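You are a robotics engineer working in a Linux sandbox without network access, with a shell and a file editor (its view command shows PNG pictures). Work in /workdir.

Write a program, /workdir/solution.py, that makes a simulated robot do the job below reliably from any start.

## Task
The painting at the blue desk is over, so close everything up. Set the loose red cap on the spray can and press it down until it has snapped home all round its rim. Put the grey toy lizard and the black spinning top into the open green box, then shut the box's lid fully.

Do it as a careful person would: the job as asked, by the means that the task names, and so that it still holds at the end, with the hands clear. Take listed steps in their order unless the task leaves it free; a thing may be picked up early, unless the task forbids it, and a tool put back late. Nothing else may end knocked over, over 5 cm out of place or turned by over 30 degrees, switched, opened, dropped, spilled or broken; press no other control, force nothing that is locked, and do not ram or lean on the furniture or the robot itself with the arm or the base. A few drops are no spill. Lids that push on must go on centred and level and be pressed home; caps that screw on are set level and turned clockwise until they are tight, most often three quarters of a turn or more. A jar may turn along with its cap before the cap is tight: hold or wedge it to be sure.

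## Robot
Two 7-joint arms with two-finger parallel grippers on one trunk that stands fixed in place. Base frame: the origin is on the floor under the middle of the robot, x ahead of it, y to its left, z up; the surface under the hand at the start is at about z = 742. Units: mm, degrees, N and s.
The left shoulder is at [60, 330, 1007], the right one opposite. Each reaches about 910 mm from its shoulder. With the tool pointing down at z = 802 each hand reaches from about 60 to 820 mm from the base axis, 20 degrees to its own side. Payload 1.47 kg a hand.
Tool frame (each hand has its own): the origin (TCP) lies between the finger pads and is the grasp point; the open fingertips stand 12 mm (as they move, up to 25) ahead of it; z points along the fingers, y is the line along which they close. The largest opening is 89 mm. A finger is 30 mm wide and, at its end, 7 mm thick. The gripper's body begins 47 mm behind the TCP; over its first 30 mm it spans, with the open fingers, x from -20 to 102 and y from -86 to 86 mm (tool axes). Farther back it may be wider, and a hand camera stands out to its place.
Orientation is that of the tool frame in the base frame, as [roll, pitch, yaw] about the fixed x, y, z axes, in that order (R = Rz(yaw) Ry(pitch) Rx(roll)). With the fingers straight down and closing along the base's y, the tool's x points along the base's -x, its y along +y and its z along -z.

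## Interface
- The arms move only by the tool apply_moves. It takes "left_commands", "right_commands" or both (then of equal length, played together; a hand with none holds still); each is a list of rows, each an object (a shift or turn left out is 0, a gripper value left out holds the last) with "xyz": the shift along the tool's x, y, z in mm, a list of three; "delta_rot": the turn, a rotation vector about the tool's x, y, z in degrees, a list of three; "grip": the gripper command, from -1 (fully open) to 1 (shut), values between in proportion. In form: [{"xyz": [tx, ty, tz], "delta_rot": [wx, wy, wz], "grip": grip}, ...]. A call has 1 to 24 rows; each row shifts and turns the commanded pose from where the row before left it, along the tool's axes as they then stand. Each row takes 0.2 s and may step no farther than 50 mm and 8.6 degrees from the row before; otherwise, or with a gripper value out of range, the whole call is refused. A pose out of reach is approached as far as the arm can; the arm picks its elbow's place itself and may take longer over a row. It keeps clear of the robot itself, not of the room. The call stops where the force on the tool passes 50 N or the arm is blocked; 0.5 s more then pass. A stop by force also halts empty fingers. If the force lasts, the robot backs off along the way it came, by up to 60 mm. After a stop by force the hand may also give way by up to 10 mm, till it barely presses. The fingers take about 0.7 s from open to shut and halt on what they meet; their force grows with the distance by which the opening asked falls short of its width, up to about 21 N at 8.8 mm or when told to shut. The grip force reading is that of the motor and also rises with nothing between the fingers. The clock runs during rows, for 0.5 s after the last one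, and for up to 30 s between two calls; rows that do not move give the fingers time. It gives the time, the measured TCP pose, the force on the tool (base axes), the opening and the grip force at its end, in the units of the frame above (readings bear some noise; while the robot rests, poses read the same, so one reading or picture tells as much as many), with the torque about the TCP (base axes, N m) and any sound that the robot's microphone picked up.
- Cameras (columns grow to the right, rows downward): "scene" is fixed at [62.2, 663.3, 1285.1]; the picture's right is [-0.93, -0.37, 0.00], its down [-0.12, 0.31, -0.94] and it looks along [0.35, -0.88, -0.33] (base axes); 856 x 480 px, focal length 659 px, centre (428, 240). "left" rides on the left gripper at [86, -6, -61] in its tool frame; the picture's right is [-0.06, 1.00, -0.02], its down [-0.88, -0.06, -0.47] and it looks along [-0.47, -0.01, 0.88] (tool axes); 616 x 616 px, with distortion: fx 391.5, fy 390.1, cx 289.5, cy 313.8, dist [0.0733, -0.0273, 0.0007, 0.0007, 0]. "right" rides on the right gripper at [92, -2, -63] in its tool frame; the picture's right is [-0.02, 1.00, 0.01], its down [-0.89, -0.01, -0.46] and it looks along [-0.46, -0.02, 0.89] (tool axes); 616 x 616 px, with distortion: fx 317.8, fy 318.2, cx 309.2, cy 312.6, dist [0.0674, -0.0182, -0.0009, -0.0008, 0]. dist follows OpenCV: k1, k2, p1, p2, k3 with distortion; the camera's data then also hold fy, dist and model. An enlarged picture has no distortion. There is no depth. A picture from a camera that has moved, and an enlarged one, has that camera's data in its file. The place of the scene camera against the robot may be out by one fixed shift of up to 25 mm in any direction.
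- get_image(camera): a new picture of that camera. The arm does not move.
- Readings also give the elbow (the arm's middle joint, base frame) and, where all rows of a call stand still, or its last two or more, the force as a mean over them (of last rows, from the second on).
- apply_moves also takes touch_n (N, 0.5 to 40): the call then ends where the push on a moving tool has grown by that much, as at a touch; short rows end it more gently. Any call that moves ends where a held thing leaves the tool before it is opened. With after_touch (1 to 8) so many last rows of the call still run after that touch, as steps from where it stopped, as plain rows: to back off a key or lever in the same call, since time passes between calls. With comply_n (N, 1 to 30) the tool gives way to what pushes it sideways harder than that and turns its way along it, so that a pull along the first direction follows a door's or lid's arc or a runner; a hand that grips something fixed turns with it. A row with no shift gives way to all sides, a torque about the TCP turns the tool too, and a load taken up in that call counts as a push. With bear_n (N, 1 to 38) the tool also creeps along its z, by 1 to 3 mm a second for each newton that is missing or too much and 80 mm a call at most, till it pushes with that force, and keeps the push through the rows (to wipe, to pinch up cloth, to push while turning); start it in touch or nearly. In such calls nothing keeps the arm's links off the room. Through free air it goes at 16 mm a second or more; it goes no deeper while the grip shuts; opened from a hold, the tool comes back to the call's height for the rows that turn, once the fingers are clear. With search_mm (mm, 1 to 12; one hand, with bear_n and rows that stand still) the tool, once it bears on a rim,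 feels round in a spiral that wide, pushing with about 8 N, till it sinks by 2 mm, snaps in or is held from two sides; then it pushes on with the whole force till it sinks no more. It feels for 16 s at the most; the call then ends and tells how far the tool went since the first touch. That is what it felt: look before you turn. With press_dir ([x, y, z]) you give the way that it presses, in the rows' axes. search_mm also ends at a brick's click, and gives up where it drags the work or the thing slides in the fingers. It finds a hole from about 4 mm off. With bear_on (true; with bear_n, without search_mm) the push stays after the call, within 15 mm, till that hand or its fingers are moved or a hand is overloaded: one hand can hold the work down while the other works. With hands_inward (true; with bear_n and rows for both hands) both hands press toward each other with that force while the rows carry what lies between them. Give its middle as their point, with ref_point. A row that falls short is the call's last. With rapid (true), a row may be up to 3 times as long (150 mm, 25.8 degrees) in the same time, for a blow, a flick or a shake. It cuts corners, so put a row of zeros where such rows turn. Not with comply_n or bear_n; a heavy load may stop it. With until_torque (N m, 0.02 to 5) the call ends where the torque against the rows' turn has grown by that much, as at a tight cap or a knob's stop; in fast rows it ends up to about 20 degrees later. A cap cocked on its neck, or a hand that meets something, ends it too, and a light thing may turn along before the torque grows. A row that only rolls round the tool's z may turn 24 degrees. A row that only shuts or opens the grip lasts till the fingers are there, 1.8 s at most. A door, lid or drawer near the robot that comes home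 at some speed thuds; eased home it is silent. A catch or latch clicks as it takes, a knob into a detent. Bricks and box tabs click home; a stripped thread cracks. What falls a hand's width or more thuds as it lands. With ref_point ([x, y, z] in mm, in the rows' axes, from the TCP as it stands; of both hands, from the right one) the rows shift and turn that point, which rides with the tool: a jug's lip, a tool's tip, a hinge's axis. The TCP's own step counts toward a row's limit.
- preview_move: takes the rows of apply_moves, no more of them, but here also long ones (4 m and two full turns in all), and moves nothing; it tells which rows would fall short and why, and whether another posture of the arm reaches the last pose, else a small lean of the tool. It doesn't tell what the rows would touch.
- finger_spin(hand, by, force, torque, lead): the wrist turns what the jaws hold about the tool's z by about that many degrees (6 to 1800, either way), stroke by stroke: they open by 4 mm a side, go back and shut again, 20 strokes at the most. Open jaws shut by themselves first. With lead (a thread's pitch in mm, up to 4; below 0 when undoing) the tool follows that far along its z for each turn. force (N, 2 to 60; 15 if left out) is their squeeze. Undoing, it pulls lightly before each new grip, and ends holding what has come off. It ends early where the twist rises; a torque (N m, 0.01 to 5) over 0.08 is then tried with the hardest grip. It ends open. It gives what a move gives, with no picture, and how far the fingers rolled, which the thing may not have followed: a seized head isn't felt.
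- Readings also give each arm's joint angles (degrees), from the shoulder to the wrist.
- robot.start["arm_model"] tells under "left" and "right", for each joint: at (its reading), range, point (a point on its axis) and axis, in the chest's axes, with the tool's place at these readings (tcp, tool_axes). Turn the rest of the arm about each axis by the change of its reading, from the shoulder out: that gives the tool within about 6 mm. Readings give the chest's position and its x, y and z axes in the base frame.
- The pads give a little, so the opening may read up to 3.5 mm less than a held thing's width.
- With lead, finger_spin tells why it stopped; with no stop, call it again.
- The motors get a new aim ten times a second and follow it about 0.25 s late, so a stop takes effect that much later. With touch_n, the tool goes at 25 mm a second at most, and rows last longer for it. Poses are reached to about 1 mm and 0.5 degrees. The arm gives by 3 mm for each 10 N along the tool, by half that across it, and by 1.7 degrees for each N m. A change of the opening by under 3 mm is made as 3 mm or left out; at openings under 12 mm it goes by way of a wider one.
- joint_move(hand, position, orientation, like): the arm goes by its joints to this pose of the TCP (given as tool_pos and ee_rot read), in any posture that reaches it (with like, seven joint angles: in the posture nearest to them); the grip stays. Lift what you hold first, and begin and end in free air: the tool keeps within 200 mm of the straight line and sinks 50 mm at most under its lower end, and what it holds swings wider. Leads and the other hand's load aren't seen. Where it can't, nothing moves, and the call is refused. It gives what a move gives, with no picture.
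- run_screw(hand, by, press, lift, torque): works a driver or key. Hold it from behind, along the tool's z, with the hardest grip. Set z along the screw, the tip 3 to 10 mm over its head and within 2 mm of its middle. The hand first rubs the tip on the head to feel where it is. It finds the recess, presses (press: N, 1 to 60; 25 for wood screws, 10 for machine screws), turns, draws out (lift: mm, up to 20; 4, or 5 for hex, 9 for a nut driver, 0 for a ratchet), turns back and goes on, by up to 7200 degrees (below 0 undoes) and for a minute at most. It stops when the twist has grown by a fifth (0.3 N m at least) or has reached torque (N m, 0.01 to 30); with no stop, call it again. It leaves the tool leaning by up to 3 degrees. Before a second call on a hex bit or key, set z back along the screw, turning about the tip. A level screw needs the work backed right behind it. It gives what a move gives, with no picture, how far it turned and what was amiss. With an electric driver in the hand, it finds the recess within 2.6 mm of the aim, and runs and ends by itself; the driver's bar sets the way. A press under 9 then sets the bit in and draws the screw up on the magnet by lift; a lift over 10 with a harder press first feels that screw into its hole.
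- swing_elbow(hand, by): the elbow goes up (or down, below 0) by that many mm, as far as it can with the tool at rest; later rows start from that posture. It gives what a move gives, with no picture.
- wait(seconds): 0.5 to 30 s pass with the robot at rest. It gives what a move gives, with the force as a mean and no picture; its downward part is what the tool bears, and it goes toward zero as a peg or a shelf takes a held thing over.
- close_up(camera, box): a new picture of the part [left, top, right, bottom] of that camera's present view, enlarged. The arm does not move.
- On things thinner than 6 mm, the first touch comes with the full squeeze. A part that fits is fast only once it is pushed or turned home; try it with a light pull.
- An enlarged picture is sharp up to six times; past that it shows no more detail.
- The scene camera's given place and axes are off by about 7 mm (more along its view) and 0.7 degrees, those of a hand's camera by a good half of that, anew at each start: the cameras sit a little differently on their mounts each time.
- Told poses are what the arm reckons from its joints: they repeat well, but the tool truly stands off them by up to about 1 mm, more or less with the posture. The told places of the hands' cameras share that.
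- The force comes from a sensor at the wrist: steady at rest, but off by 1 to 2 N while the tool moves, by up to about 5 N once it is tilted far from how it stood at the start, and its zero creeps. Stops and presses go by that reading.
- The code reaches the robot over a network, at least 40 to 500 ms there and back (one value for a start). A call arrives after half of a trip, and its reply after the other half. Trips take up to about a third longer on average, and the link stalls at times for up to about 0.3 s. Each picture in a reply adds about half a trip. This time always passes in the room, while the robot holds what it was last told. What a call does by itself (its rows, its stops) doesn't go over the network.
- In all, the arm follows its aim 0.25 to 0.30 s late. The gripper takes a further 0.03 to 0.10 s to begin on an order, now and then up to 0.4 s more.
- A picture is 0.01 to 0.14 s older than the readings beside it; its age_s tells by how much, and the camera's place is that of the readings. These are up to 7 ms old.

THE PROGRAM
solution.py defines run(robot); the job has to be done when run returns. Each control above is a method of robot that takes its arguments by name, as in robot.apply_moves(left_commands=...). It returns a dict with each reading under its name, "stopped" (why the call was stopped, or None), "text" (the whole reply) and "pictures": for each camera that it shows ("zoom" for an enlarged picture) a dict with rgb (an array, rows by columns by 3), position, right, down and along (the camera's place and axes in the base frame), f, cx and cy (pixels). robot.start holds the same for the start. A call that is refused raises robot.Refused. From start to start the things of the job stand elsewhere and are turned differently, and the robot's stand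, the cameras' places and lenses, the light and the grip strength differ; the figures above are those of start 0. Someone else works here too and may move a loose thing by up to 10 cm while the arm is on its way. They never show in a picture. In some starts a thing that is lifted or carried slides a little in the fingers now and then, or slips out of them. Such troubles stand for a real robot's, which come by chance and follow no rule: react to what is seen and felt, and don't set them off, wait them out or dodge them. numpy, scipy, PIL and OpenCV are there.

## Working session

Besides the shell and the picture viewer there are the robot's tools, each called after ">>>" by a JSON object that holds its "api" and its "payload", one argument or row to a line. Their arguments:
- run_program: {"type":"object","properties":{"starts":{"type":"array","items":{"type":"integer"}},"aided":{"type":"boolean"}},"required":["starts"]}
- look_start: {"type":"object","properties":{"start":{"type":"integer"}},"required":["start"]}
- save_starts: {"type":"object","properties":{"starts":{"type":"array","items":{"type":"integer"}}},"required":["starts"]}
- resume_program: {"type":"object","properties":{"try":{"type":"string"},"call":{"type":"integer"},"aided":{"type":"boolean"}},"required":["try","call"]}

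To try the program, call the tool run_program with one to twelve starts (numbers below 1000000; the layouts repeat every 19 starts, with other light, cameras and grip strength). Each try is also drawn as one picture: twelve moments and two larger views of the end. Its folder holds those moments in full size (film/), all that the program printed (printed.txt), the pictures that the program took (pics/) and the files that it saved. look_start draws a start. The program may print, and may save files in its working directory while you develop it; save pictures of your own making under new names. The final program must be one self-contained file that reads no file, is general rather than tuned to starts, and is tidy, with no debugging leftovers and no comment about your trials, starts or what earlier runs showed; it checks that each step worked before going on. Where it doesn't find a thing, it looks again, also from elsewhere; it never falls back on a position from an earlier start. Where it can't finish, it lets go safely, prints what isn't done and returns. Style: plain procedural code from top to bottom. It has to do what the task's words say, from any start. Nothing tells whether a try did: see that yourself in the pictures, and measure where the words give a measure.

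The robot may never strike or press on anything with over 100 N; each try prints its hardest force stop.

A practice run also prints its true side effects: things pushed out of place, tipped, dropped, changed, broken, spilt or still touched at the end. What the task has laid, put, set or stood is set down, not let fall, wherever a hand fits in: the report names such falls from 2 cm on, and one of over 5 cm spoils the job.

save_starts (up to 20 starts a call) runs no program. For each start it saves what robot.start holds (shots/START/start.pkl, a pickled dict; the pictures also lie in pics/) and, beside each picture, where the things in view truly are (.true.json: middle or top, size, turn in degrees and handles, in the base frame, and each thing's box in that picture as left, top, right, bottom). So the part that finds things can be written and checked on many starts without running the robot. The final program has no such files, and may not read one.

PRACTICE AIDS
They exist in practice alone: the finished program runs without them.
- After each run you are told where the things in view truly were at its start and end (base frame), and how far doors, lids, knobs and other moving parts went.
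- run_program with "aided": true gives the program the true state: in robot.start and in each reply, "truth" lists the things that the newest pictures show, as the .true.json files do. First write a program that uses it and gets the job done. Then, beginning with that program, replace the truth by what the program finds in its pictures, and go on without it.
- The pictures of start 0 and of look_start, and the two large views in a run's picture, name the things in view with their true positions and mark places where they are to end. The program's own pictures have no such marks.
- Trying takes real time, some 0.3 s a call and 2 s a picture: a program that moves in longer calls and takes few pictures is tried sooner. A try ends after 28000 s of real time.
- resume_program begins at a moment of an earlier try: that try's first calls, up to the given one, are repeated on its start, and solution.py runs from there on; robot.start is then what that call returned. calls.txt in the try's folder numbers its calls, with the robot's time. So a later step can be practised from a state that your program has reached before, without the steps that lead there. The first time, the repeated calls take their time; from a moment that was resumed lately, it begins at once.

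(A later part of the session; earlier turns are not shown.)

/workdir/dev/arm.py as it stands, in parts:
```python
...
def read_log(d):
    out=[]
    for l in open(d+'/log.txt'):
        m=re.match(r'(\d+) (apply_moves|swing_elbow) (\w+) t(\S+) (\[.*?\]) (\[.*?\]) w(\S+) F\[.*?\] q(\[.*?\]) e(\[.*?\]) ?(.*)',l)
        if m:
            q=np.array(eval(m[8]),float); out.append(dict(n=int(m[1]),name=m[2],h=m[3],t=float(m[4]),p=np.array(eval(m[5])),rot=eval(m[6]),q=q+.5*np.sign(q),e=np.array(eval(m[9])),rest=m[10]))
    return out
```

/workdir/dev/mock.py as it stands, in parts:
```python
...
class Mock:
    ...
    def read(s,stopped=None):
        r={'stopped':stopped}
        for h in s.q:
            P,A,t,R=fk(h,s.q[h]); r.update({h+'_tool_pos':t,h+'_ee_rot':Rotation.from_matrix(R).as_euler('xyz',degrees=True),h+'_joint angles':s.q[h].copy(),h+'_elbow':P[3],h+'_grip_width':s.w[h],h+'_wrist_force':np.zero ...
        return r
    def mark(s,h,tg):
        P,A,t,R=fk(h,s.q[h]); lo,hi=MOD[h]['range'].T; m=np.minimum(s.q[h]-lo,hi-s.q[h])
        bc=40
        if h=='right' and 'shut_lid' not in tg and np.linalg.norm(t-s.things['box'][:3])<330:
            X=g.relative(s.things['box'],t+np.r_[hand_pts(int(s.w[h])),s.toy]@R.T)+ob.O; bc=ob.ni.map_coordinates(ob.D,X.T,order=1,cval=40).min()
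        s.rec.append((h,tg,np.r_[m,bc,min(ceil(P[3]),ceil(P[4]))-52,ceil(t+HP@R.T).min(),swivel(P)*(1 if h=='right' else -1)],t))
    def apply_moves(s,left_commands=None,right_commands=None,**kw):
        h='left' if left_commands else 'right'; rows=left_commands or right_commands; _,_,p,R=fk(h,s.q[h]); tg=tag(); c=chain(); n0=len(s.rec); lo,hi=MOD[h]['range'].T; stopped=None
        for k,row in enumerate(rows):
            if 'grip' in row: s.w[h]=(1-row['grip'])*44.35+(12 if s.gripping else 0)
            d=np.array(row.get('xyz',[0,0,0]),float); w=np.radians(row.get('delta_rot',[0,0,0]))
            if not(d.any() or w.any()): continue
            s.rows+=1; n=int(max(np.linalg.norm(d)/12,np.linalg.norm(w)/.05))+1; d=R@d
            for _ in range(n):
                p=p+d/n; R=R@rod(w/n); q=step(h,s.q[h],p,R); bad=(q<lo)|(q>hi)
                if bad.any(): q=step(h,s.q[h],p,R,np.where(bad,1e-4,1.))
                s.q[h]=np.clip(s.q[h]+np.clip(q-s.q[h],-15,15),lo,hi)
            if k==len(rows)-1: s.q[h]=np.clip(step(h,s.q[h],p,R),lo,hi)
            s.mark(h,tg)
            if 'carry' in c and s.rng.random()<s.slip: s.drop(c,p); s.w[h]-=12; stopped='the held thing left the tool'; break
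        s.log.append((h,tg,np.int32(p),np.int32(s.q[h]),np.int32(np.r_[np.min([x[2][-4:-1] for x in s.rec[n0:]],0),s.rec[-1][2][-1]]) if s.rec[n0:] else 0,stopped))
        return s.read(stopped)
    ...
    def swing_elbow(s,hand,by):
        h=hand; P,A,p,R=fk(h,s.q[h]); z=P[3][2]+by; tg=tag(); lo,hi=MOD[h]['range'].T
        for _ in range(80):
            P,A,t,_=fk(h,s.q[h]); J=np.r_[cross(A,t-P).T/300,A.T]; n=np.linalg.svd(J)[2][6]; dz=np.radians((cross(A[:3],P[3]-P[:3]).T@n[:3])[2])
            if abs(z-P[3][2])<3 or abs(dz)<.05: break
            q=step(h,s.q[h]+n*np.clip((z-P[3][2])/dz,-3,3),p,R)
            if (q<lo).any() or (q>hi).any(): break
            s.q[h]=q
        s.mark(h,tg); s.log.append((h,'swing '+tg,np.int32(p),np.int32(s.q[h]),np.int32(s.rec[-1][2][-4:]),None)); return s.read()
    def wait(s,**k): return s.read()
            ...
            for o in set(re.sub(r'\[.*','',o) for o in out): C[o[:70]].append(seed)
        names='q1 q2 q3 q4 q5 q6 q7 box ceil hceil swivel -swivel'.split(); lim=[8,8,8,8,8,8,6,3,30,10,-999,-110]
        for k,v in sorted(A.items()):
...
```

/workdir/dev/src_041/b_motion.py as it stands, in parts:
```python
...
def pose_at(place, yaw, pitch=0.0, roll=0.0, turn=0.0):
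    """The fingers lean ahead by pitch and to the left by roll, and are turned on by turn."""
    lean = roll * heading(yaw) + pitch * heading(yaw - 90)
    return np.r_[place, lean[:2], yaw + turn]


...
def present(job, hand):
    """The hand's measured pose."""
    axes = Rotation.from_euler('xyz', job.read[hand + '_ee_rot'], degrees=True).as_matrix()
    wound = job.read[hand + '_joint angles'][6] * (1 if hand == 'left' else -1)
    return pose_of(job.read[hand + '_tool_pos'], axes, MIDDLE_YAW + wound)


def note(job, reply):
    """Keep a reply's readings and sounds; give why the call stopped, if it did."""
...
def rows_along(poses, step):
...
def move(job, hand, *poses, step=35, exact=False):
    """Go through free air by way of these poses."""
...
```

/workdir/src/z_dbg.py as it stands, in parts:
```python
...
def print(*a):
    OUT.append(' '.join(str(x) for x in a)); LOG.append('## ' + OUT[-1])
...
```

View /workdir/runs/041_start75/film.png

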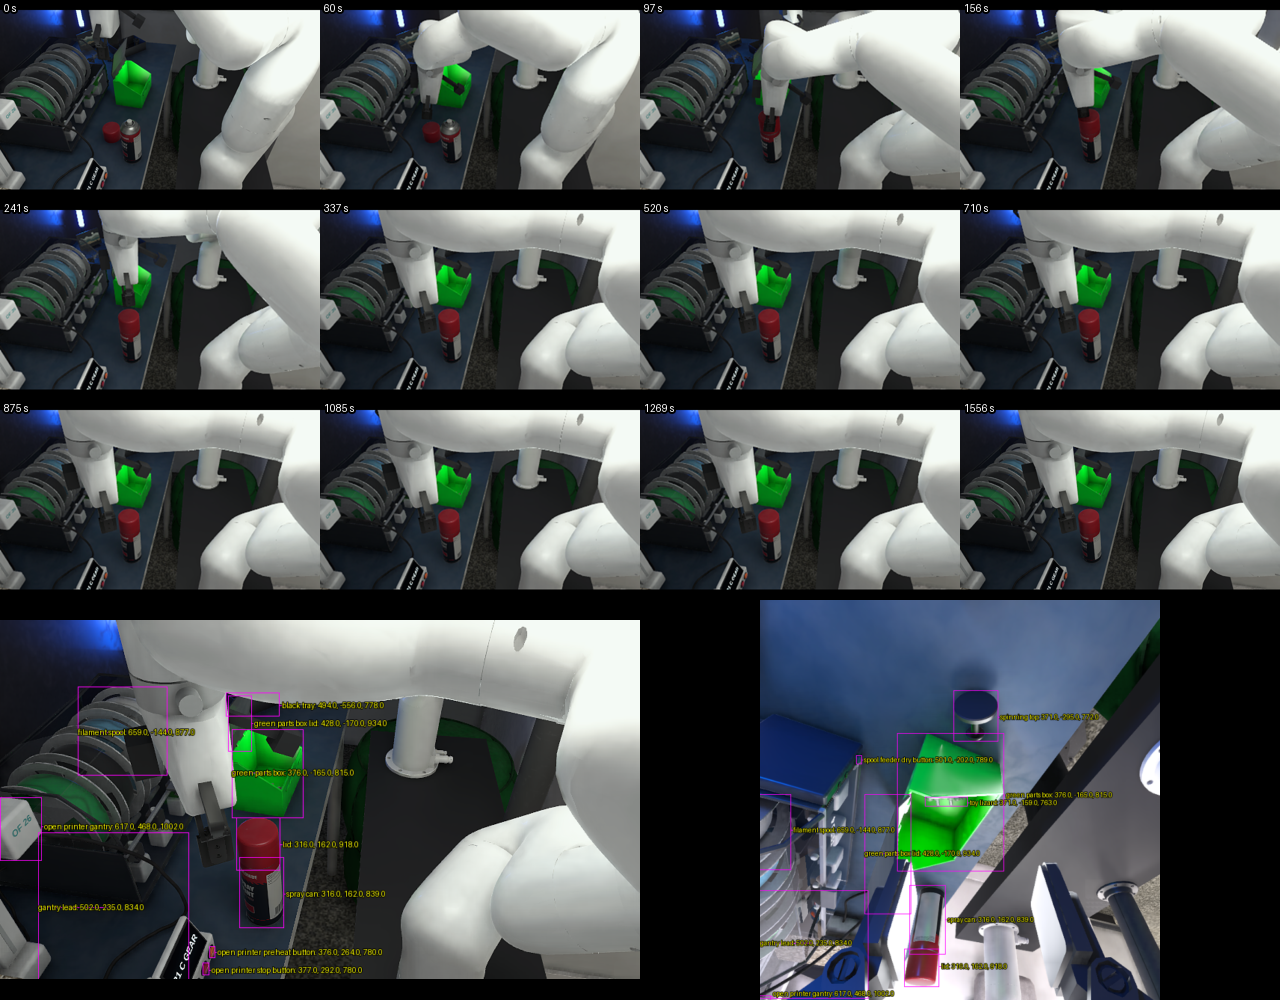

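```bash
cd /workdir; awk '{printf "%s%s ", $1, substr($4,1,1)}' runs/041_start75/calls.txt | cut -c900-1500; cat runs/041_start75/pics/$(ls runs/041_start75/pics | grep right.json | sed -n 5p)
```

```text
2a 203w 204g 205a 206w 207g 208a 209a 210w 211g 212a 213a 214a 215s 216a 217w 218g 219a 220a 221a 222a 223a 224a 225w 226g 227a 228a 229w 230g 231s 232a 233w 234g 235a 236w 237g 238a 239a 240w 241g 242a 243a 244a 245w 246g 247s 248a 249w 250g 251a 252w 253g 254a 255w 256g 257a 258w 259g 260a 261w 262g 263s 264a 265a 266a 267a 268w 269g 270a 271w 272g 273a 274a 275a 276a 277w 278g 279a 280a 281a 282s 283a 284a 285a 286a 287a 288a 289a 290a 291a 292w 293g 294s 295a 296w 297g 298a 299w 300g 301a 302a 303w 304g 305a 306a 307a 308w 309g 310a 311w 312g 313s 314a 315w 316g 317a 318w 319g 320a 321w 322
{"position": [296.0, -204.4, 1116.4], "right": [-0.332, 0.9425, -0.0396], "down": [0.7872, 0.2999, 0.5388], "along": [0.5197, 0.1476, -0.8415], "f": 373.4, "cx": 310.5, "cy": 322.1, "fy": 372.4, "dist": [0.05, -0.0308, -0.0006, 0.0014, 0], "model": "radial", "age_s": 0.047}
```

```bash
cd /workdir; cat src/a_head.py src/b_motion.py > solution.py; cat >> solution.py <<'E'
def run(robot):
    job = SimpleNamespace(robot=robot, read=dict(robot.start), heard='', holder=None)
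    def show(t): print(t, np.round(present(job, 'right'), 1), job.read['right_joint angles'], job.read['right_elbow'])
    show('start'); print(job.read['left_elbow'], job.read['left_joint angles'])
    print([l for l in robot.start['text'].split('\n') if not l.startswith(('left_', 'right_', 'chest', 'clock'))])
    before = pose_at([345, -169, 928], -6, 15, -8.5, 27)
    print(np.round(before, 1), robot.preview_move(right_commands=rows_along([present(job, 'right'), before], 20))['text'][:700])
E
```

```text
(no output)
```

>>> {"api": "resume_program", "payload": {
  "try": "041_start75",
  "call": 283
}}

```text
start 75: the program ran to its end; ended at 508 s after 1 calls; force stops 0; side effects: spinner is still touched; picture: runs/042_start75/film.png
truly, at the start (base frame, mm): spray can middle [315.0, 164.0, 839.0], turned 138.0 degrees; toy lizard middle [656.0, -469.0, 759.0], turned -86.0 degrees; green parts box inside top [378.0, -165.0, 758.0], turned -96.0 degrees; spinning top middle [658.0, -324.0, 780.0], turned -41.0 degrees; green parts box lid middle [428.0, -170.0, 934.0], turned to 109.2 degrees (shut 0.0, open 112.0); spool feeder lid middle [654.0, -12.0, 946.0], turned to -0.0 degrees (shut 0.0, open 72.0); lid middle [406.0, 86.0, 778.0], turned -67.0 degrees; gantry lead middle [502.0, 235.0, 834.0]; filament spool middle [667.0, 32.0, 877.0], turned -3.0 degrees; filament spool middle [671.0, 120.0, 877.0], turned 176.0 degrees; filament spool middle [663.0, -56.0, 877.0], turned -3.0 degrees; green parts box middle [376.0, -165.0, 815.0], turned -96.0 degrees; open printer preheat button middle [376.0, 264.0, 780.0], slid to -0.0 (shut 0.0, open 3.0); spool feeder dry button middle [501.0, -202.0, 789.0], slid to -0.0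 (shut 0.0, open 3.0); filament spool middle [659.0, -144.0, 877.0], turned -3.0 degrees; open printer stop button middle [377.0, 292.0, 780.0], slid to -0.0 (shut 0.0, open 3.0)
truly, at the end (base frame, mm): spray can middle [316.0, 162.0, 839.0], turned 138.0 degrees; toy lizard middle [371.0, -159.0, 763.0], turned -158.0 degrees; green parts box inside top [379.0, -165.0, 758.0], turned -96.0 degrees; spinning top middle [328.0, -310.0, 892.0], turned -96.0 degrees; green parts box lid middle [428.0, -170.0, 934.0], turned to 109.2 degrees (shut 0.0, open 112.0); green parts box middle [376.0, -165.0, 815.0], turned -96.0 degrees; lid middle [316.0, 162.0, 918.0], turned -67.0 degrees; open printer stop button middle [377.0, 292.0, 780.0], slid to -0.0 (shut 0.0, open 3.0); open printer start button middle [378.0, 320.0, 780.0], slid to -0.0 (shut 0.0, open 3.0); model tower middle [510.0, -505.0, 787.0], turned -131.0 degrees; open printer preheat button middle [376.0, 264.0, 780.0], slid to -0.0 (shut 0.0, open 3.0); gantry lead middle [502.0, 235.0, 834.0]; open printer next file button middle [379.0, 348.0, 780.0], slid to -0.0 (shut 0.0, open 3.0); toy lizard middle [575.0, -446.0, 759.0], turned -33.0 degrees; open printer gantry middle [617.0, 468.0, 1002.0], slid to -0.0 (shut -112.0, open 100.0); black tray middle [494.0, -556.0, 778.0], turned -131.0 degrees
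truly, parts that move: green parts box lid turns from 0 (shut) to 112 (open) degrees: 109.2 at the start, 109.2 to 109.2 on the way, 109.2 at the end; spool feeder lid turns from 0 (shut) to 72 (open) degrees: -0 at the start, -0 to -0 on the way, -0 at the end; open printer preheat button slides from 0 (shut) to 3 (open) mm: -0 at the start, -0 to -0 on the way, -0 at the end; spool feeder dry button slides from 0 (shut) to 3 (open) mm: -0 at the start, -0 to -0 on the way, -0 at the end; open printer stop button slides from 0 (shut) to 3 (open) mm: -0 at the start, -0 to -0 on the way, -0 at the end; open printer start button slides from 0 (shut) to 3 (open) mm: -0 at the start, -0 to -0 on the way, -0 at the end; open printer next file button slides from 0 (shut) to 3 (open) mm: -0 at the start, -0 to -0 on the way, -0 at the end; open printer gantry slides from -112 (shut) to 100 (open) mm: -0 at the start, -0 to -0 on the way, -0 at the end
start [ 330.4 -301.6  926.9   -9.5   -7.9   21.7] [-59.3, -90.1, 55.8, 156.9, 55.9, 90.6, 118.3] [-51.9, -56.1, 1036.1]
[-67.0, 431.1, 1256.0] [33.1, -42.7, -17.1, 132.3, -11.7, 89.5, -129.5]
["right hand out of reach, approached as far as the arm can: row 1 (row 1: the arm would meet the robot's body; short by 8.0 mm and 0.0 degrees)", "right joints allow a turn about the tool's z of: [10.0, 0.0]"]
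[ 345. -169.  928.  -10.  -14.   21.] right hand would fall short: row 2, 3, 4, 5, 6, 7 (row 2: the arm would meet the robot's body; short by 18.0 mm and 1.0 degrees; another posture of the arm reaches the last pose)
```

```bash
cd /workdir/dev; export OMP_NUM_THREADS=1; python - <<'E'
from arm import *
E=[]
for d in sorted(glob.glob('../runs/0[23]*')):
    try: L=read_log(d)
    except Exception: continue
    E+=[l['e'] for l in L if l['h']=='right']
E=np.array(E); print(len(E))
print('lowest elbow z by x (rows) and y (cols)'); ys=range(-200,-20,20); print('     ',*[f'{y:5d}' for y in ys])
for x in range(-180,200,30):
    print(f'{x:5d}',*[(f'{E[m,2].min():5d}' if (m:=(E[:,0]>=x)&(E[:,0]<x+30)&(E[:,1]>=y)&(E[:,1]<y+20)).any() else '    .') for y in ys])
E
cd ..; cat src/a_head.py src/b_motion.py > solution.py; cat >> solution.py <<'E'
def run(robot):
    job = SimpleNamespace(robot=robot, read=dict(robot.start), heard='', holder=None)
    def extra(): return [l[:150] for l in job.read['text'].split('\n') if not l.startswith(('left_', 'right_', 'chest', 'clock', 'right joints'))]
    note(job, robot.swing_elbow(hand='right', by=110))
    for p in ([330, -400, 950], [330, -350, 960], [330, -300, 1000], [330, -260, 1030], [330, -220, 1050], [330, -170, 1060], [330, -100, 1060], [300, -30, 1060], [420, -170, 1080], [480, -280, 1040]):
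        try: move(job, 'right', pose_at(p, 40, 5))
        except Trouble as t: print(t)
        z = job.read['right_elbow'][2]
        note(job, robot.swing_elbow(hand='right', by=950 - z))
        print(np.int32(job.read['right_elbow']), np.int32(job.read['right_joint angles']), extra())
        note(job, robot.swing_elbow(hand='right', by=1160 - job.read['right_elbow'][2]))
E
```

```text
4759
lowest elbow z by x (rows) and y (cols)
       -200  -180  -160  -140  -120  -100   -80   -60   -40
 -180  1132  1082  1058     .     .     .     .     .     .
 -150     .  1140  1115  1107  1049     .     .     .     .
 -120  1215  1190  1161  1123  1076  1070     .     .     .
  -90  1235  1211  1190  1162  1127  1088  1103     .     .
  -60  1243  1229  1216  1188  1155  1121  1080  1057     .
  -30  1254  1238  1222  1198  1179  1143  1099  1082     .
    0  1260  1249  1232  1212  1188  1160  1123   916   979
   30  1264  1251  1237  1220  1195  1168  1135  1100   945
   60  1265  1253  1236  1217  1195  1169  1135  1104  1041
   90  1262  1253  1236  1212  1189  1162  1128  1092  1054
  120  1258  1245  1225  1200  1183  1154  1125  1036     .
  150  1246     .  1212  1187  1161  1137     .  1032     .
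  180  1218  1210  1182  1168  1153  1104     .     .     .
```

>>> {"api": "resume_program", "payload": {
  "try": "041_start75",
  "call": 283
}}

```text
start 75: the program ran to its end; ended at 563 s after 31 calls; force stops 0; side effects: spinner is still touched; picture: runs/043_start75/film.png
truly, at the start (base frame, mm): spray can middle [315.0, 164.0, 839.0], turned 138.0 degrees; toy lizard middle [656.0, -469.0, 759.0], turned -86.0 degrees; green parts box inside top [378.0, -165.0, 758.0], turned -96.0 degrees; spinning top middle [658.0, -324.0, 780.0], turned -41.0 degrees; green parts box lid middle [428.0, -170.0, 934.0], turned to 109.2 degrees (shut 0.0, open 112.0); spool feeder lid middle [654.0, -12.0, 946.0], turned to -0.0 degrees (shut 0.0, open 72.0); lid middle [406.0, 86.0, 778.0], turned -67.0 degrees; gantry lead middle [502.0, 235.0, 834.0]; filament spool middle [667.0, 32.0, 877.0], turned -3.0 degrees; filament spool middle [671.0, 120.0, 877.0], turned 176.0 degrees; filament spool middle [663.0, -56.0, 877.0], turned -3.0 degrees; green parts box middle [376.0, -165.0, 815.0], turned -96.0 degrees; open printer preheat button middle [376.0, 264.0, 780.0], slid to -0.0 (shut 0.0, open 3.0); spool feeder dry button middle [501.0, -202.0, 789.0], slid to -0.0 (shut 0.0, open 3.0); filament spool middle [659.0, -144.0, 877.0], turned -3.0 degrees; open printer stop button middle [377.0, 292.0, 780.0], slid to -0.0 (shut 0.0, open 3.0)
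truly, at the end (base frame, mm): spray can middle [316.0, 162.0, 839.0], turned 138.0 degrees; toy lizard middle [371.0, -159.0, 763.0], turned -158.0 degrees; green parts box inside top [379.0, -165.0, 758.0], turned -96.0 degrees; spinning top middle [476.0, -283.0, 999.0], turned -77.0 degrees; green parts box lid middle [428.0, -170.0, 934.0], turned to 109.2 degrees (shut 0.0, open 112.0); lid middle [316.0, 162.0, 918.0], turned -67.0 degrees; spool feeder dry button middle [501.0, -202.0, 789.0], slid to -0.0 (shut 0.0, open 3.0); filament spool middle [659.0, -144.0, 877.0], turned -3.0 degrees; green parts box middle [376.0, -165.0, 815.0], turned -96.0 degrees; open printer stop button middle [377.0, 292.0, 780.0], slid to -0.0 (shut 0.0, open 3.0); open printer start button middle [378.0, 320.0, 780.0], slid to -0.0 (shut 0.0, open 3.0); open printer preheat button middle [376.0, 264.0, 780.0], slid to -0.0 (shut 0.0, open 3.0); gantry lead middle [502.0, 235.0, 834.0]; open printer next file button middle [379.0, 348.0, 780.0], slid to -0.0 (shut 0.0, open 3.0); open printer power switch middle [382.0, 420.0, 790.0], turned to 50.0 degrees (shut 0.0, open 50.0); filament spool middle [663.0, -56.0, 877.0], turned -3.0 degrees
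truly, parts that move: green parts box lid turns from 0 (shut) to 112 (open) degrees: 109.2 at the start, 109.2 to 109.2 on the way, 109.2 at the end; spool feeder lid turns from 0 (shut) to 72 (open) degrees: -0 at the start, -0 to -0 on the way, -0 at the end; open printer preheat button slides from 0 (shut) to 3 (open) mm: -0 at the start, -0 to -0 on the way, -0 at the end; spool feeder dry button slides from 0 (shut) to 3 (open) mm: -0 at the start, -0 to -0 on the way, -0 at the end; open printer stop button slides from 0 (shut) to 3 (open) mm: -0 at the start, -0 to -0 on the way, -0 at the end; open printer start button slides from 0 (shut) to 3 (open) mm: -0 at the start, -0 to -0 on the way, -0 at the end; open printer next file button slides from 0 (shut) to 3 (open) mm: -0 at the start, -0 to -0 on the way, -0 at the end; open printer power switch turns from 0 (shut) to 50 (open) degrees: 50 at the start, 50 to 50 on the way, 50 at the end
[238 -98 953] [-120 -107   44  146   65  132   53] []
[194 -69 954] [-110 -107   42  145   63  132   63] []
[213 -82 946] [-116 -110   30  138   59  145   63] []
[231 -94 950] [-122 -110   21  131   57  155   62] []
[ 263 -119  953] [-132 -110   10  123   53  168   56] []
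[173 -57 974] [-109 -105   19  122   63  156   85] ['right hand out of reach, approached as far as the arm can: row 1']
[140 -45 971] [-102 -106   19  118   75  157  103] ['right hand out of reach, approached as far as the arm can: row 1']
[-102 -130 1156] [-41 -65  52 119  51 102 145] ['right hand out of reach, approached as far as the arm can: row 1']
[243 -95 991] [-124 -102   18  109   86  161   95] ['right hand out of reach, approached as far as the arm can: row 1']
[ 300 -159  964] [-140 -107   22  112   96  159   87] []
```

```bash
cd /workdir; cat src/a_head.py src/b_motion.py > solution.py; cat >> solution.py <<'E'
def run(robot):
    job = SimpleNamespace(robot=robot, read=dict(robot.start), heard='', holder=None); Q = []
    note(job, robot.swing_elbow(hand='right', by=70))
    for x, y, pitch in ((335, -370, 5), (335, -335, 8), (340, -300, 12), (300, -300, 8), (300, -250, 10), (345, -250, 12), (345, -210, 5), (345, -170, 15), (300, -170, 15), (300, -110, 15), (345, -110, 15), (345, -110, 0), (345, -60, 15), (345, -60, -5)):
        try: move(job, 'right', pose_at([x, y, 935], -6, pitch, -8.5, 45))
        except Trouble as t: print(t)
        note(job, robot.swing_elbow(hand='right', by=960 - job.read['right_elbow'][2]))
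        print(x, y, np.int32(job.read['right_elbow']), np.int32(job.read['right_joint angles']), 'out of reach' in job.read['text']); Q.append(job.read['right_joint angles'] + ['out of reach' in job.read['text']])
        note(job, robot.swing_elbow(hand='right', by=1140 - job.read['right_elbow'][2]))
    np.save('Q.npy', Q)
E
```

```text
(no output)
```

>>> {"api": "resume_program", "payload": {
  "try": "041_start75",
  "call": 283
}}

```text
start 75: the program ran to its end; ended at 567 s after 43 calls; force stops 0; side effects: spinner is still touched; picture: runs/044_start75/film.png
truly, at the start (base frame, mm): spray can middle [315.0, 164.0, 839.0], turned 138.0 degrees; toy lizard middle [656.0, -469.0, 759.0], turned -86.0 degrees; green parts box inside top [378.0, -165.0, 758.0], turned -96.0 degrees; spinning top middle [658.0, -324.0, 780.0], turned -41.0 degrees; green parts box lid middle [428.0, -170.0, 934.0], turned to 109.2 degrees (shut 0.0, open 112.0); spool feeder lid middle [654.0, -12.0, 946.0], turned to -0.0 degrees (shut 0.0, open 72.0); lid middle [406.0, 86.0, 778.0], turned -67.0 degrees; gantry lead middle [502.0, 235.0, 834.0]; filament spool middle [667.0, 32.0, 877.0], turned -3.0 degrees; filament spool middle [671.0, 120.0, 877.0], turned 176.0 degrees; filament spool middle [663.0, -56.0, 877.0], turned -3.0 degrees; green parts box middle [376.0, -165.0, 815.0], turned -96.0 degrees; open printer preheat button middle [376.0, 264.0, 780.0], slid to -0.0 (shut 0.0, open 3.0); spool feeder dry button middle [501.0, -202.0, 789.0], slid to -0.0 (shut 0.0, open 3.0); filament spool middle [659.0, -144.0, 877.0], turned -3.0 degrees; open printer stop button middle [377.0, 292.0, 780.0], slid to -0.0 (shut 0.0, open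 3.0)
truly, at the end (base frame, mm): spray can middle [316.0, 162.0, 839.0], turned 138.0 degrees; toy lizard middle [371.0, -159.0, 763.0], turned -158.0 degrees; green parts box inside top [379.0, -165.0, 758.0], turned -96.0 degrees; spinning top middle [335.0, -69.0, 902.0], turned -76.0 degrees; green parts box lid middle [428.0, -170.0, 934.0], turned to 109.2 degrees (shut 0.0, open 112.0); green parts box middle [376.0, -165.0, 815.0], turned -96.0 degrees; lid middle [316.0, 162.0, 918.0], turned -67.0 degrees; open printer stop button middle [377.0, 292.0, 780.0], slid to -0.0 (shut 0.0, open 3.0); open printer start button middle [378.0, 320.0, 780.0], slid to -0.0 (shut 0.0, open 3.0); open printer preheat button middle [376.0, 264.0, 780.0], slid to -0.0 (shut 0.0, open 3.0); gantry lead middle [502.0, 235.0, 834.0]; open printer next file button middle [379.0, 348.0, 780.0], slid to -0.0 (shut 0.0, open 3.0); spool feeder lid middle [654.0, -12.0, 946.0], turned to -0.0 degrees (shut 0.0, open 72.0); open printer power switch middle [382.0, 420.0, 790.0], turned to 50.0 degrees (shut 0.0, open 50.0); filament spool middle [663.0, -56.0, 877.0], turned -3.0 degrees; spool feeder middle [652.0, -20.0, 818.0], turned -93.0 degrees
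truly, parts that move: green parts box lid turns from 0 (shut) to 112 (open) degrees: 109.2 at the start, 109.2 to 109.2 on the way, 109.2 at the end; spool feeder lid turns from 0 (shut) to 72 (open) degrees: -0 at the start, -0 to -0 on the way, -0 at the end; open printer preheat button slides from 0 (shut) to 3 (open) mm: -0 at the start, -0 to -0 on the way, -0 at the end; spool feeder dry button slides from 0 (shut) to 3 (open) mm: -0 at the start, -0 to -0 on the way, -0 at the end; open printer stop button slides from 0 (shut) to 3 (open) mm: -0 at the start, -0 to -0 on the way, -0 at the end; open printer start button slides from 0 (shut) to 3 (open) mm: -0 at the start, -0 to -0 on the way, -0 at the end; open printer next file button slides from 0 (shut) to 3 (open) mm: -0 at the start, -0 to -0 on the way, -0 at the end; open printer power switch turns from 0 (shut) to 50 (open) degrees: 50 at the start, 50 to 50 on the way, 50 at the end
335 -370 [111 -41 956] [ -91 -106   52  152   63  111   75] False
335 -335 [ 56 -36 958] [ -81 -105   52  153   63  108   84] False
340 -300 [ -96  -96 1106] [-47 -76  52 158  47  75 110] True
300 -300 [-105  -91 1071] [-47 -84  49 160  45  86 108] True
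300 -250 [-115  -88 1019] [-45 -93  53 157  52  94 112] True
345 -250 [-101  -91 1082] [-47 -80  57 154  52  81 116] True
345 -210 [ -87  -96 1117] [-48 -73  60 145  49  84 121] True
345 -170 [-133 -118 1087] [-38 -78  62 148  53  78 130] True
300 -170 [-170 -147 1058] [-29 -85  58 153  51  83 134] True
300 -110 [-169 -170 1110] [-25 -73  63 146  48  77 146] True
345 -110 [-132 -142 1134] [-34 -68  66 141  48  72 143] True
345 -110 [ -69  -83 1110] [-52 -73  67 130  53  95 132] True
345 -60 [-120 -145 1156] [-34 -62  71 135  45  70 151] True
345 -60 [ 25 -37 964] [ -75 -104   53  117   74  132  123] False
```

```bash
cd /workdir/dev; export OMP_NUM_THREADS=1; python - <<'E'
s=open('mock.py').read()
s=s.replace("np.r_[m,bc,min(","np.r_[m,np.linalg.norm([P[3][0]+60,P[3][1],max(P[3][2]-980,0)])-80,bc,min(").replace("q7 box ceil","q7 trunk box ceil").replace("lim=[8,8,8,8,8,8,6,3,","lim=[8,8,8,8,8,8,6,20,3,").replace("x[2][-4:-1]","x[2][-5:-1]").replace("[2][-4:]),None","[2][-5:]),None")
open('mock.py','w').write(s)
E
H=r python mock.py 0 236 | grep trunk | sed -E 's/ \| (q[1-6]|box|ceil|hceil|-swivel) [^|]*\)//g'; python mock.py one 18 | grep -E "put_in_box|^\[" | cut -c1-170
```

```text
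r | back_off:175 | trunk 3 (#173, 1/117)
r | hand_cap_over:99<cap_the_can:145 | q7 0 (#235, 1/13) | trunk -9 (#54, 4/13)
r | look_at_box:175<stow:276 | trunk -9 (#173, 24/236)
r | pick_up:125<pick_up_top:228<stow:275 | q7 0 (#134, 1/236) | trunk 5 (#164, 1/236)
r | pick_up:127<pick_up_top:228<stow:275 | q7 1 (#134, 1/236) | trunk -24 (#164, 2/236)
r | pick_up:136<pick_up_top:228<stow:275 | q7 3 (#134, 1/236) | trunk -20 (#185, 2/236)
r | pick_up:139<pick_up_top:228<stow:275 | q7 3 (#134, 1/236) | trunk -20 (#185, 2/236)
r | put_in_box:245<stow:275 | trunk -17 (#185, 2/57)
r | put_in_box:251<stow:275 | trunk -25 (#164, 49/236)
r | put_in_box:253<stow:275 | trunk -18 (#195, 35/236)
r | put_in_box:256<stow:275 | trunk -15 (#141, 140/236)
r | put_in_box:261<stow:275 | trunk -10 (#175, 108/236)
r | travel:53<pick_up:122<pick_up_top:228<stow:275 | q7 0 (#134, 1/236) | trunk 0 (#164, 1/236)
r | tuck_elbow:178<put_in_box:252<stow:275 | trunk 12 (#122, 6/232)
[ 385. -174.  754.    0.    0.  -11.    1.]
right put_in_box:238<stow:275 [ 405 -364  813] [-87 -53  80 152  74  63  78] [200  40 158 155  53]
right put_in_box:251<stow:275 [ 321 -314  896] [-59 -76  50 164  60  84 115] [ 68  40 196 193  69]
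right swing tuck_elbow:178<put_in_box:252<stow:275 [ 321 -314  896] [-65 -83  53 163  64  92 111] [ 31  40 198 193  79]
right put_in_box:253<stow:275 [ 352 -160  896] [-46 -96  64 156  81  93 141] [  2  14 209 206  98]
right put_in_box:256<stow:275 [ 386 -159  794] [-51 -97  87 155 102  86 138] [ -5   8 302 295  97]
right let_go:162<put_in_box:259<stow:275 [ 386 -159  795] [-51 -97  87 155 102  86 138] 0
right put_in_box:261<stow:275 [ 352 -160  896] [-46 -96  64 156  81  93 141] [  0  11 291 289  98]
right put_in_box:238<stow:275 [ 657 -323  824] [-130  -61  105   95   72   74   79] [316  40 244 244  58] the held thing left the tool
right put_in_box:238<stow:275 [ 424 -364  827] [-91 -56  80 147  73  69  75] [198  40 192 196  57]
right put_in_box:238<stow:275 [ 405 -364  824] [-87 -58  78 152  74  69  78] [183  40 230 219  58]
right put_in_box:251<stow:275 [ 325 -315  907] [-55 -87  58 161  56  84 124] [ 13  30 231 215  86]
right swing tuck_elbow:178<put_in_box:252<stow:275 [ 325 -315  907] [-50 -79  56 162  51  77 129] [ 58  35 234 218  76]
right put_in_box:253<stow:275 [ 354 -175  907] [-41 -85  68 150  61  79 150] [ 57  20 244 229  88]
right put_in_box:256<stow:275 [ 385 -189  794] [-49 -85  90 150  81  68 145] [ 15   0 325 319  85]
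right let_go:162<put_in_box:259<stow:275 [ 385 -189  794] [-49 -85  90 150  81  68 145] 0
right put_in_box:261<stow:275 [ 354 -175  907] [-41 -85  68 150  61  79 150] [ 21   6 315 310  88]
```

```bash
cd /workdir && bash build.sh && wc -l solution.py && diff solution.py dev/solution_041.py && echo same; cat src/a_head.py src/b_motion.py
```

```text
1197 ../solution.py
1197 solution.py
same
"""Cap the spray can, put the grey lizard and the spinning top into the green box, and shut it.

The left hand does the cap, the right hand the toys and the box's lid. Things are found by
fitting simple models to pictures of the hand cameras. Units: mm, degrees, N; base frame.
"""
from itertools import product
from types import SimpleNamespace

import cv2
import numpy as np
from scipy import ndimage
from scipy.spatial import cKDTree
from scipy.spatial.transform import Rotation

UP = np.array([0.0, 0.0, 1.0])
FINGERS_DOWN = np.diag([-1.0, 1.0, -1.0])
FULL_OPENING = 88.7
SHOULDER = {'left': np.array([60.0, 330.0, 1007.0]), 'right': np.array([60.0, -330.0, 1007.0])}
ARM_SPAN = 175, 642  # how near to its shoulder a wrist gets, and how far from it
WRIST_BACK, WRIST_ASIDE = 247, 76  # from the TCP
RED, GREEN = 0, 1
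MIDDLE_YAW = 145.0  # a hand's yaw with its wrist in the middle of its one turn of travel
ROUGH_DESK = 742.0  # only seeds the first search, which measures the desk's height
CAN_AREA = (200, -200), (620, 400)  # the part of the desk that the left hand reaches
TOY_AREA = (190, -720), (880, 40)  # the part that the right hand reaches
PLAY = {'cap': 12, 'lizard': 10, 'top': 12}  # by how much the fingers open wider than the thing
TOPPLED = 60  # a cap that leans more than this is turned upright with both hands
ATTEMPTS = 10


class Trouble(Exception):
    """A step cannot go on as planned."""


# ---------------------------------------------------------------- moving the hands
# A pose is [x, y, z, lean_x, lean_y, yaw]: fingers down, turned by yaw, then leant over by a
# level rotation vector. At yaw 0 the hand's camera is on the robot's side and looks ahead.

def heading(yaw):
    return np.array([np.cos(np.radians(yaw)), np.sin(np.radians(yaw)), 0.0])


def bearing(way):
    return np.degrees(np.arctan2(way[1], way[0]))


def unit(vectors):
    return vectors / (np.linalg.norm(vectors, axis=-1, keepdims=True) + 1e-12)


def pose_at(place, yaw, pitch=0.0, roll=0.0, turn=0.0):
    """The fingers lean ahead by pitch and to the left by roll, and are turned on by turn."""
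    lean = roll * heading(yaw) + pitch * heading(yaw - 90)
    return np.r_[place, lean[:2], yaw + turn]


def shifted(pose, shift):
    return np.r_[pose[:3] + shift, pose[3:]]


def at_height(pose, z):
    return np.r_[pose[:2], z, pose[3:]]


def axes_of(pose):
    lean = Rotation.from_rotvec([pose[3], pose[4], 0], degrees=True)
    return (lean * Rotation.from_euler('z', pose[5], degrees=True)).as_matrix() @ FINGERS_DOWN


def pose_of(place, axes, near_yaw):
    hinge = np.cross(-UP, axes[:, 2])
    sine = np.linalg.norm(hinge) + 1e-12
    lean = hinge / sine * np.arctan2(sine, -axes[2, 2])
    yaw = bearing(-Rotation.from_rotvec(-lean).apply(axes[:, 0]))
    return np.r_[place, np.degrees(lean[:2]), (yaw - near_yaw + 180) % 360 + near_yaw - 180]


def lean_of(pose):
    return np.hypot(pose[3], pose[4])


def moved(rider, start, end):
    """Where a pose or a thing ends up that rides along with a move from start to end."""
    turn = axes_of(end) @ axes_of(start).T
    place = end[:3] + turn @ (rider[:3] - start[:3])
    return np.r_[pose_of(place, turn @ axes_of(rider), rider[5]), rider[6:]]


def present(job, hand):
    """The hand's measured pose."""
    axes = Rotation.from_euler('xyz', job.read[hand + '_ee_rot'], degrees=True).as_matrix()
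    wound = job.read[hand + '_joint angles'][6] * (1 if hand == 'left' else -1)
    return pose_of(job.read[hand + '_tool_pos'], axes, MIDDLE_YAW + wound)


def note(job, reply):
    """Keep a reply's readings and sounds; give why the call stopped, if it did."""
    job.read.update(reply)
    job.heard += str(reply.get('heard') or '')
    if job.holder and job.read[job.holder + '_grip_width'] < max(job.held - 8, 2):
        job.holder = None
        raise Trouble('what was held has slipped from the fingers')
    return reply['stopped']


def play(job, hand, rows, **options):
    for first in range(0, len(rows), 24):
        stopped = note(job, job.robot.apply_moves(**{hand + '_commands': rows[first:first + 24]},
                                                  **options))
        if stopped:
            return stopped
    return None


def rows_along(poses, step):
    rows = []
    for start, end in zip(poses, poses[1:]):
        way = end - start
        count = int(max(np.linalg.norm(way[:3]) / step, np.linalg.norm(way[3:]) / 8)) + 1
        line = np.linspace(start, end, count + 1)
        for here, there in zip(line, line[1:]):
            back = axes_of(here).T
            turn = Rotation.from_matrix(back @ axes_of(there)).as_rotvec(degrees=True)
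            rows.append({'xyz': (back @ (there - here)[:3]).tolist(), 'delta_rot': turn.tolist()})
    return rows


def is_at(job, hand, pose, within):
    miss = present(job, hand) - pose
    return np.linalg.norm(miss[:3]) < within and np.linalg.norm(miss[3:]) < within / 2


def arm_to(hand, pose):
    """The line from the shoulder to the wrist."""
    along = axes_of(pose)[:, 2]
    line = pose[:3] - WRIST_BACK * along - SHOULDER[hand]
    return line - WRIST_ASIDE * unit(line - line @ along * along)


def in_reach(hand, pose):
    """The pose, with the fingers leaning over if the wrist cannot get that near or that far."""
    line = arm_to(hand, pose)
    span = np.linalg.norm(line)
    lean = np.degrees((span - np.clip(span, *ARM_SPAN)) / WRIST_BACK)
    return pose + np.r_[0, 0, 0, lean * heading(bearing(line) - 90)]


def move(job, hand, *poses, step=35, exact=False):
    """Go through free air by way of these poses."""
    poses = [in_reach(hand, pose) for pose in poses]
    stopped = play(job, hand, rows_along([present(job, hand), *poses], step))
    for _ in range(2):
        if not stopped and not is_at(job, hand, poses[-1], 0.8 if exact else 5):
            stopped = play(job, hand, rows_along([present(job, hand), poses[-1]], step))
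    if stopped or not is_at(job, hand, poses[-1], 8):
        raise Trouble(stopped or f'the {hand} hand cannot reach {np.round(poses[-1][:3])}')


def feel(job, hand, *poses, force=4, step=4):
    """Go slowly till something is touched; give the distance left to the last pose."""
    poses = [in_reach(hand, pose) for pose in poses]
    play(job, hand, rows_along([present(job, hand), *poses], step), touch_n=force)
    return np.linalg.norm((poses[-1] - present(job, hand))[:3])


def press(job, hand, force, sound):
    """From a touch, push straight down till the sound is heard or the force is met; ease off."""
    start, sent = present(job, hand), np.zeros(3)
    back = axes_of(start).T
    rest = job.read[hand + '_wrist_force'][2]
    heard = job.heard.count(sound)
    for _ in range(30):
        was_heard = job.heard.count(sound) > heard
        shift = np.r_[(start - present(job, hand))[:2], -2.0]
        if play(job, hand, [{'xyz': (back @ shift).tolist()}, {}, {}]):
            return
        sent += shift
        push = job.read[hand + '_wrist_force'][2] - min(rest, 2)
        if was_heard or push > force or start[2] - present(job, hand)[2] > 14:
            break
    slack = (present(job, hand) - start)[:3] - sent
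    slack = unit(slack) * min(np.linalg.norm(slack), abs(push))  # the arm gives under 1 mm a newton
    play(job, hand, [{'xyz': (back @ slack / 6).tolist()}] * 6)


def grip(job, hand, opening, gently=False):
    """Drive the fingers to an opening; give the one that they reach."""
    now = job.read[hand + '_grip_width']
    count = int(abs(opening - now) / 3.2) if gently else 1
    widths = np.linspace(now, opening, max(count, 1) + 1)[1:]
    rows = [{'grip': float(np.clip(1 - 2 * width / FULL_OPENING, -1, 1))} for width in widths]
    if play(job, hand, rows):
        play(job, hand, rows[-1:])
    return job.read[hand + '_grip_width']


def tip_reach(opening):
    """How far the fingertips stand ahead of the TCP: the fingers swing on 55 mm links."""
    return np.sqrt(55 ** 2 - (opening / 2 - 8.9) ** 2) - 30


def tuck_elbow(job, swivel=60):
    """Lean the right elbow inward, away from the sloping ceiling on that side."""
    line = arm_to('right', present(job, 'right'))
    inward = np.cross(UP, line) / np.linalg.norm(line[:2])
    upward = np.cross(line, inward) / np.linalg.norm(line)
    elbow = job.read['right_elbow'] - SHOULDER['right']
    radius = np.hypot(elbow @ inward, elbow @ upward)
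    rise = (radius * np.cos(np.radians(swivel)) - elbow @ upward) * upward[2]
    if elbow @ inward > 15 and abs(rise) > 25:
        note(job, job.robot.swing_elbow(hand='right', by=float(rise)))


def untwist_left_arm(job):
    """Bring a shoulder or wrist that a steep grasp has turned over back to its usual posture."""
    if np.abs(job.read['left_joint angles'])[[2, 4]].max() > 100:
        place = [370, 130, 1075]
        feel(job, 'left', pose_at(place, 20), force=10, step=8)
        note(job, job.robot.joint_move(hand='left', position=place, orientation=[180, 0, -160],
                                       like=[35, -10, 0, 110, 0, 80, -120]))


def unwind(job, hand):
    """Turn a wrist that is wound to the wrong end of its travel nearly once round."""
    if present(job, hand)[5] > 220:
        for _ in range(2):
            play(job, hand, [{'delta_rot': [0, 0, 10]}] * 15)
            if hand == 'right':
                tuck_elbow(job)
```

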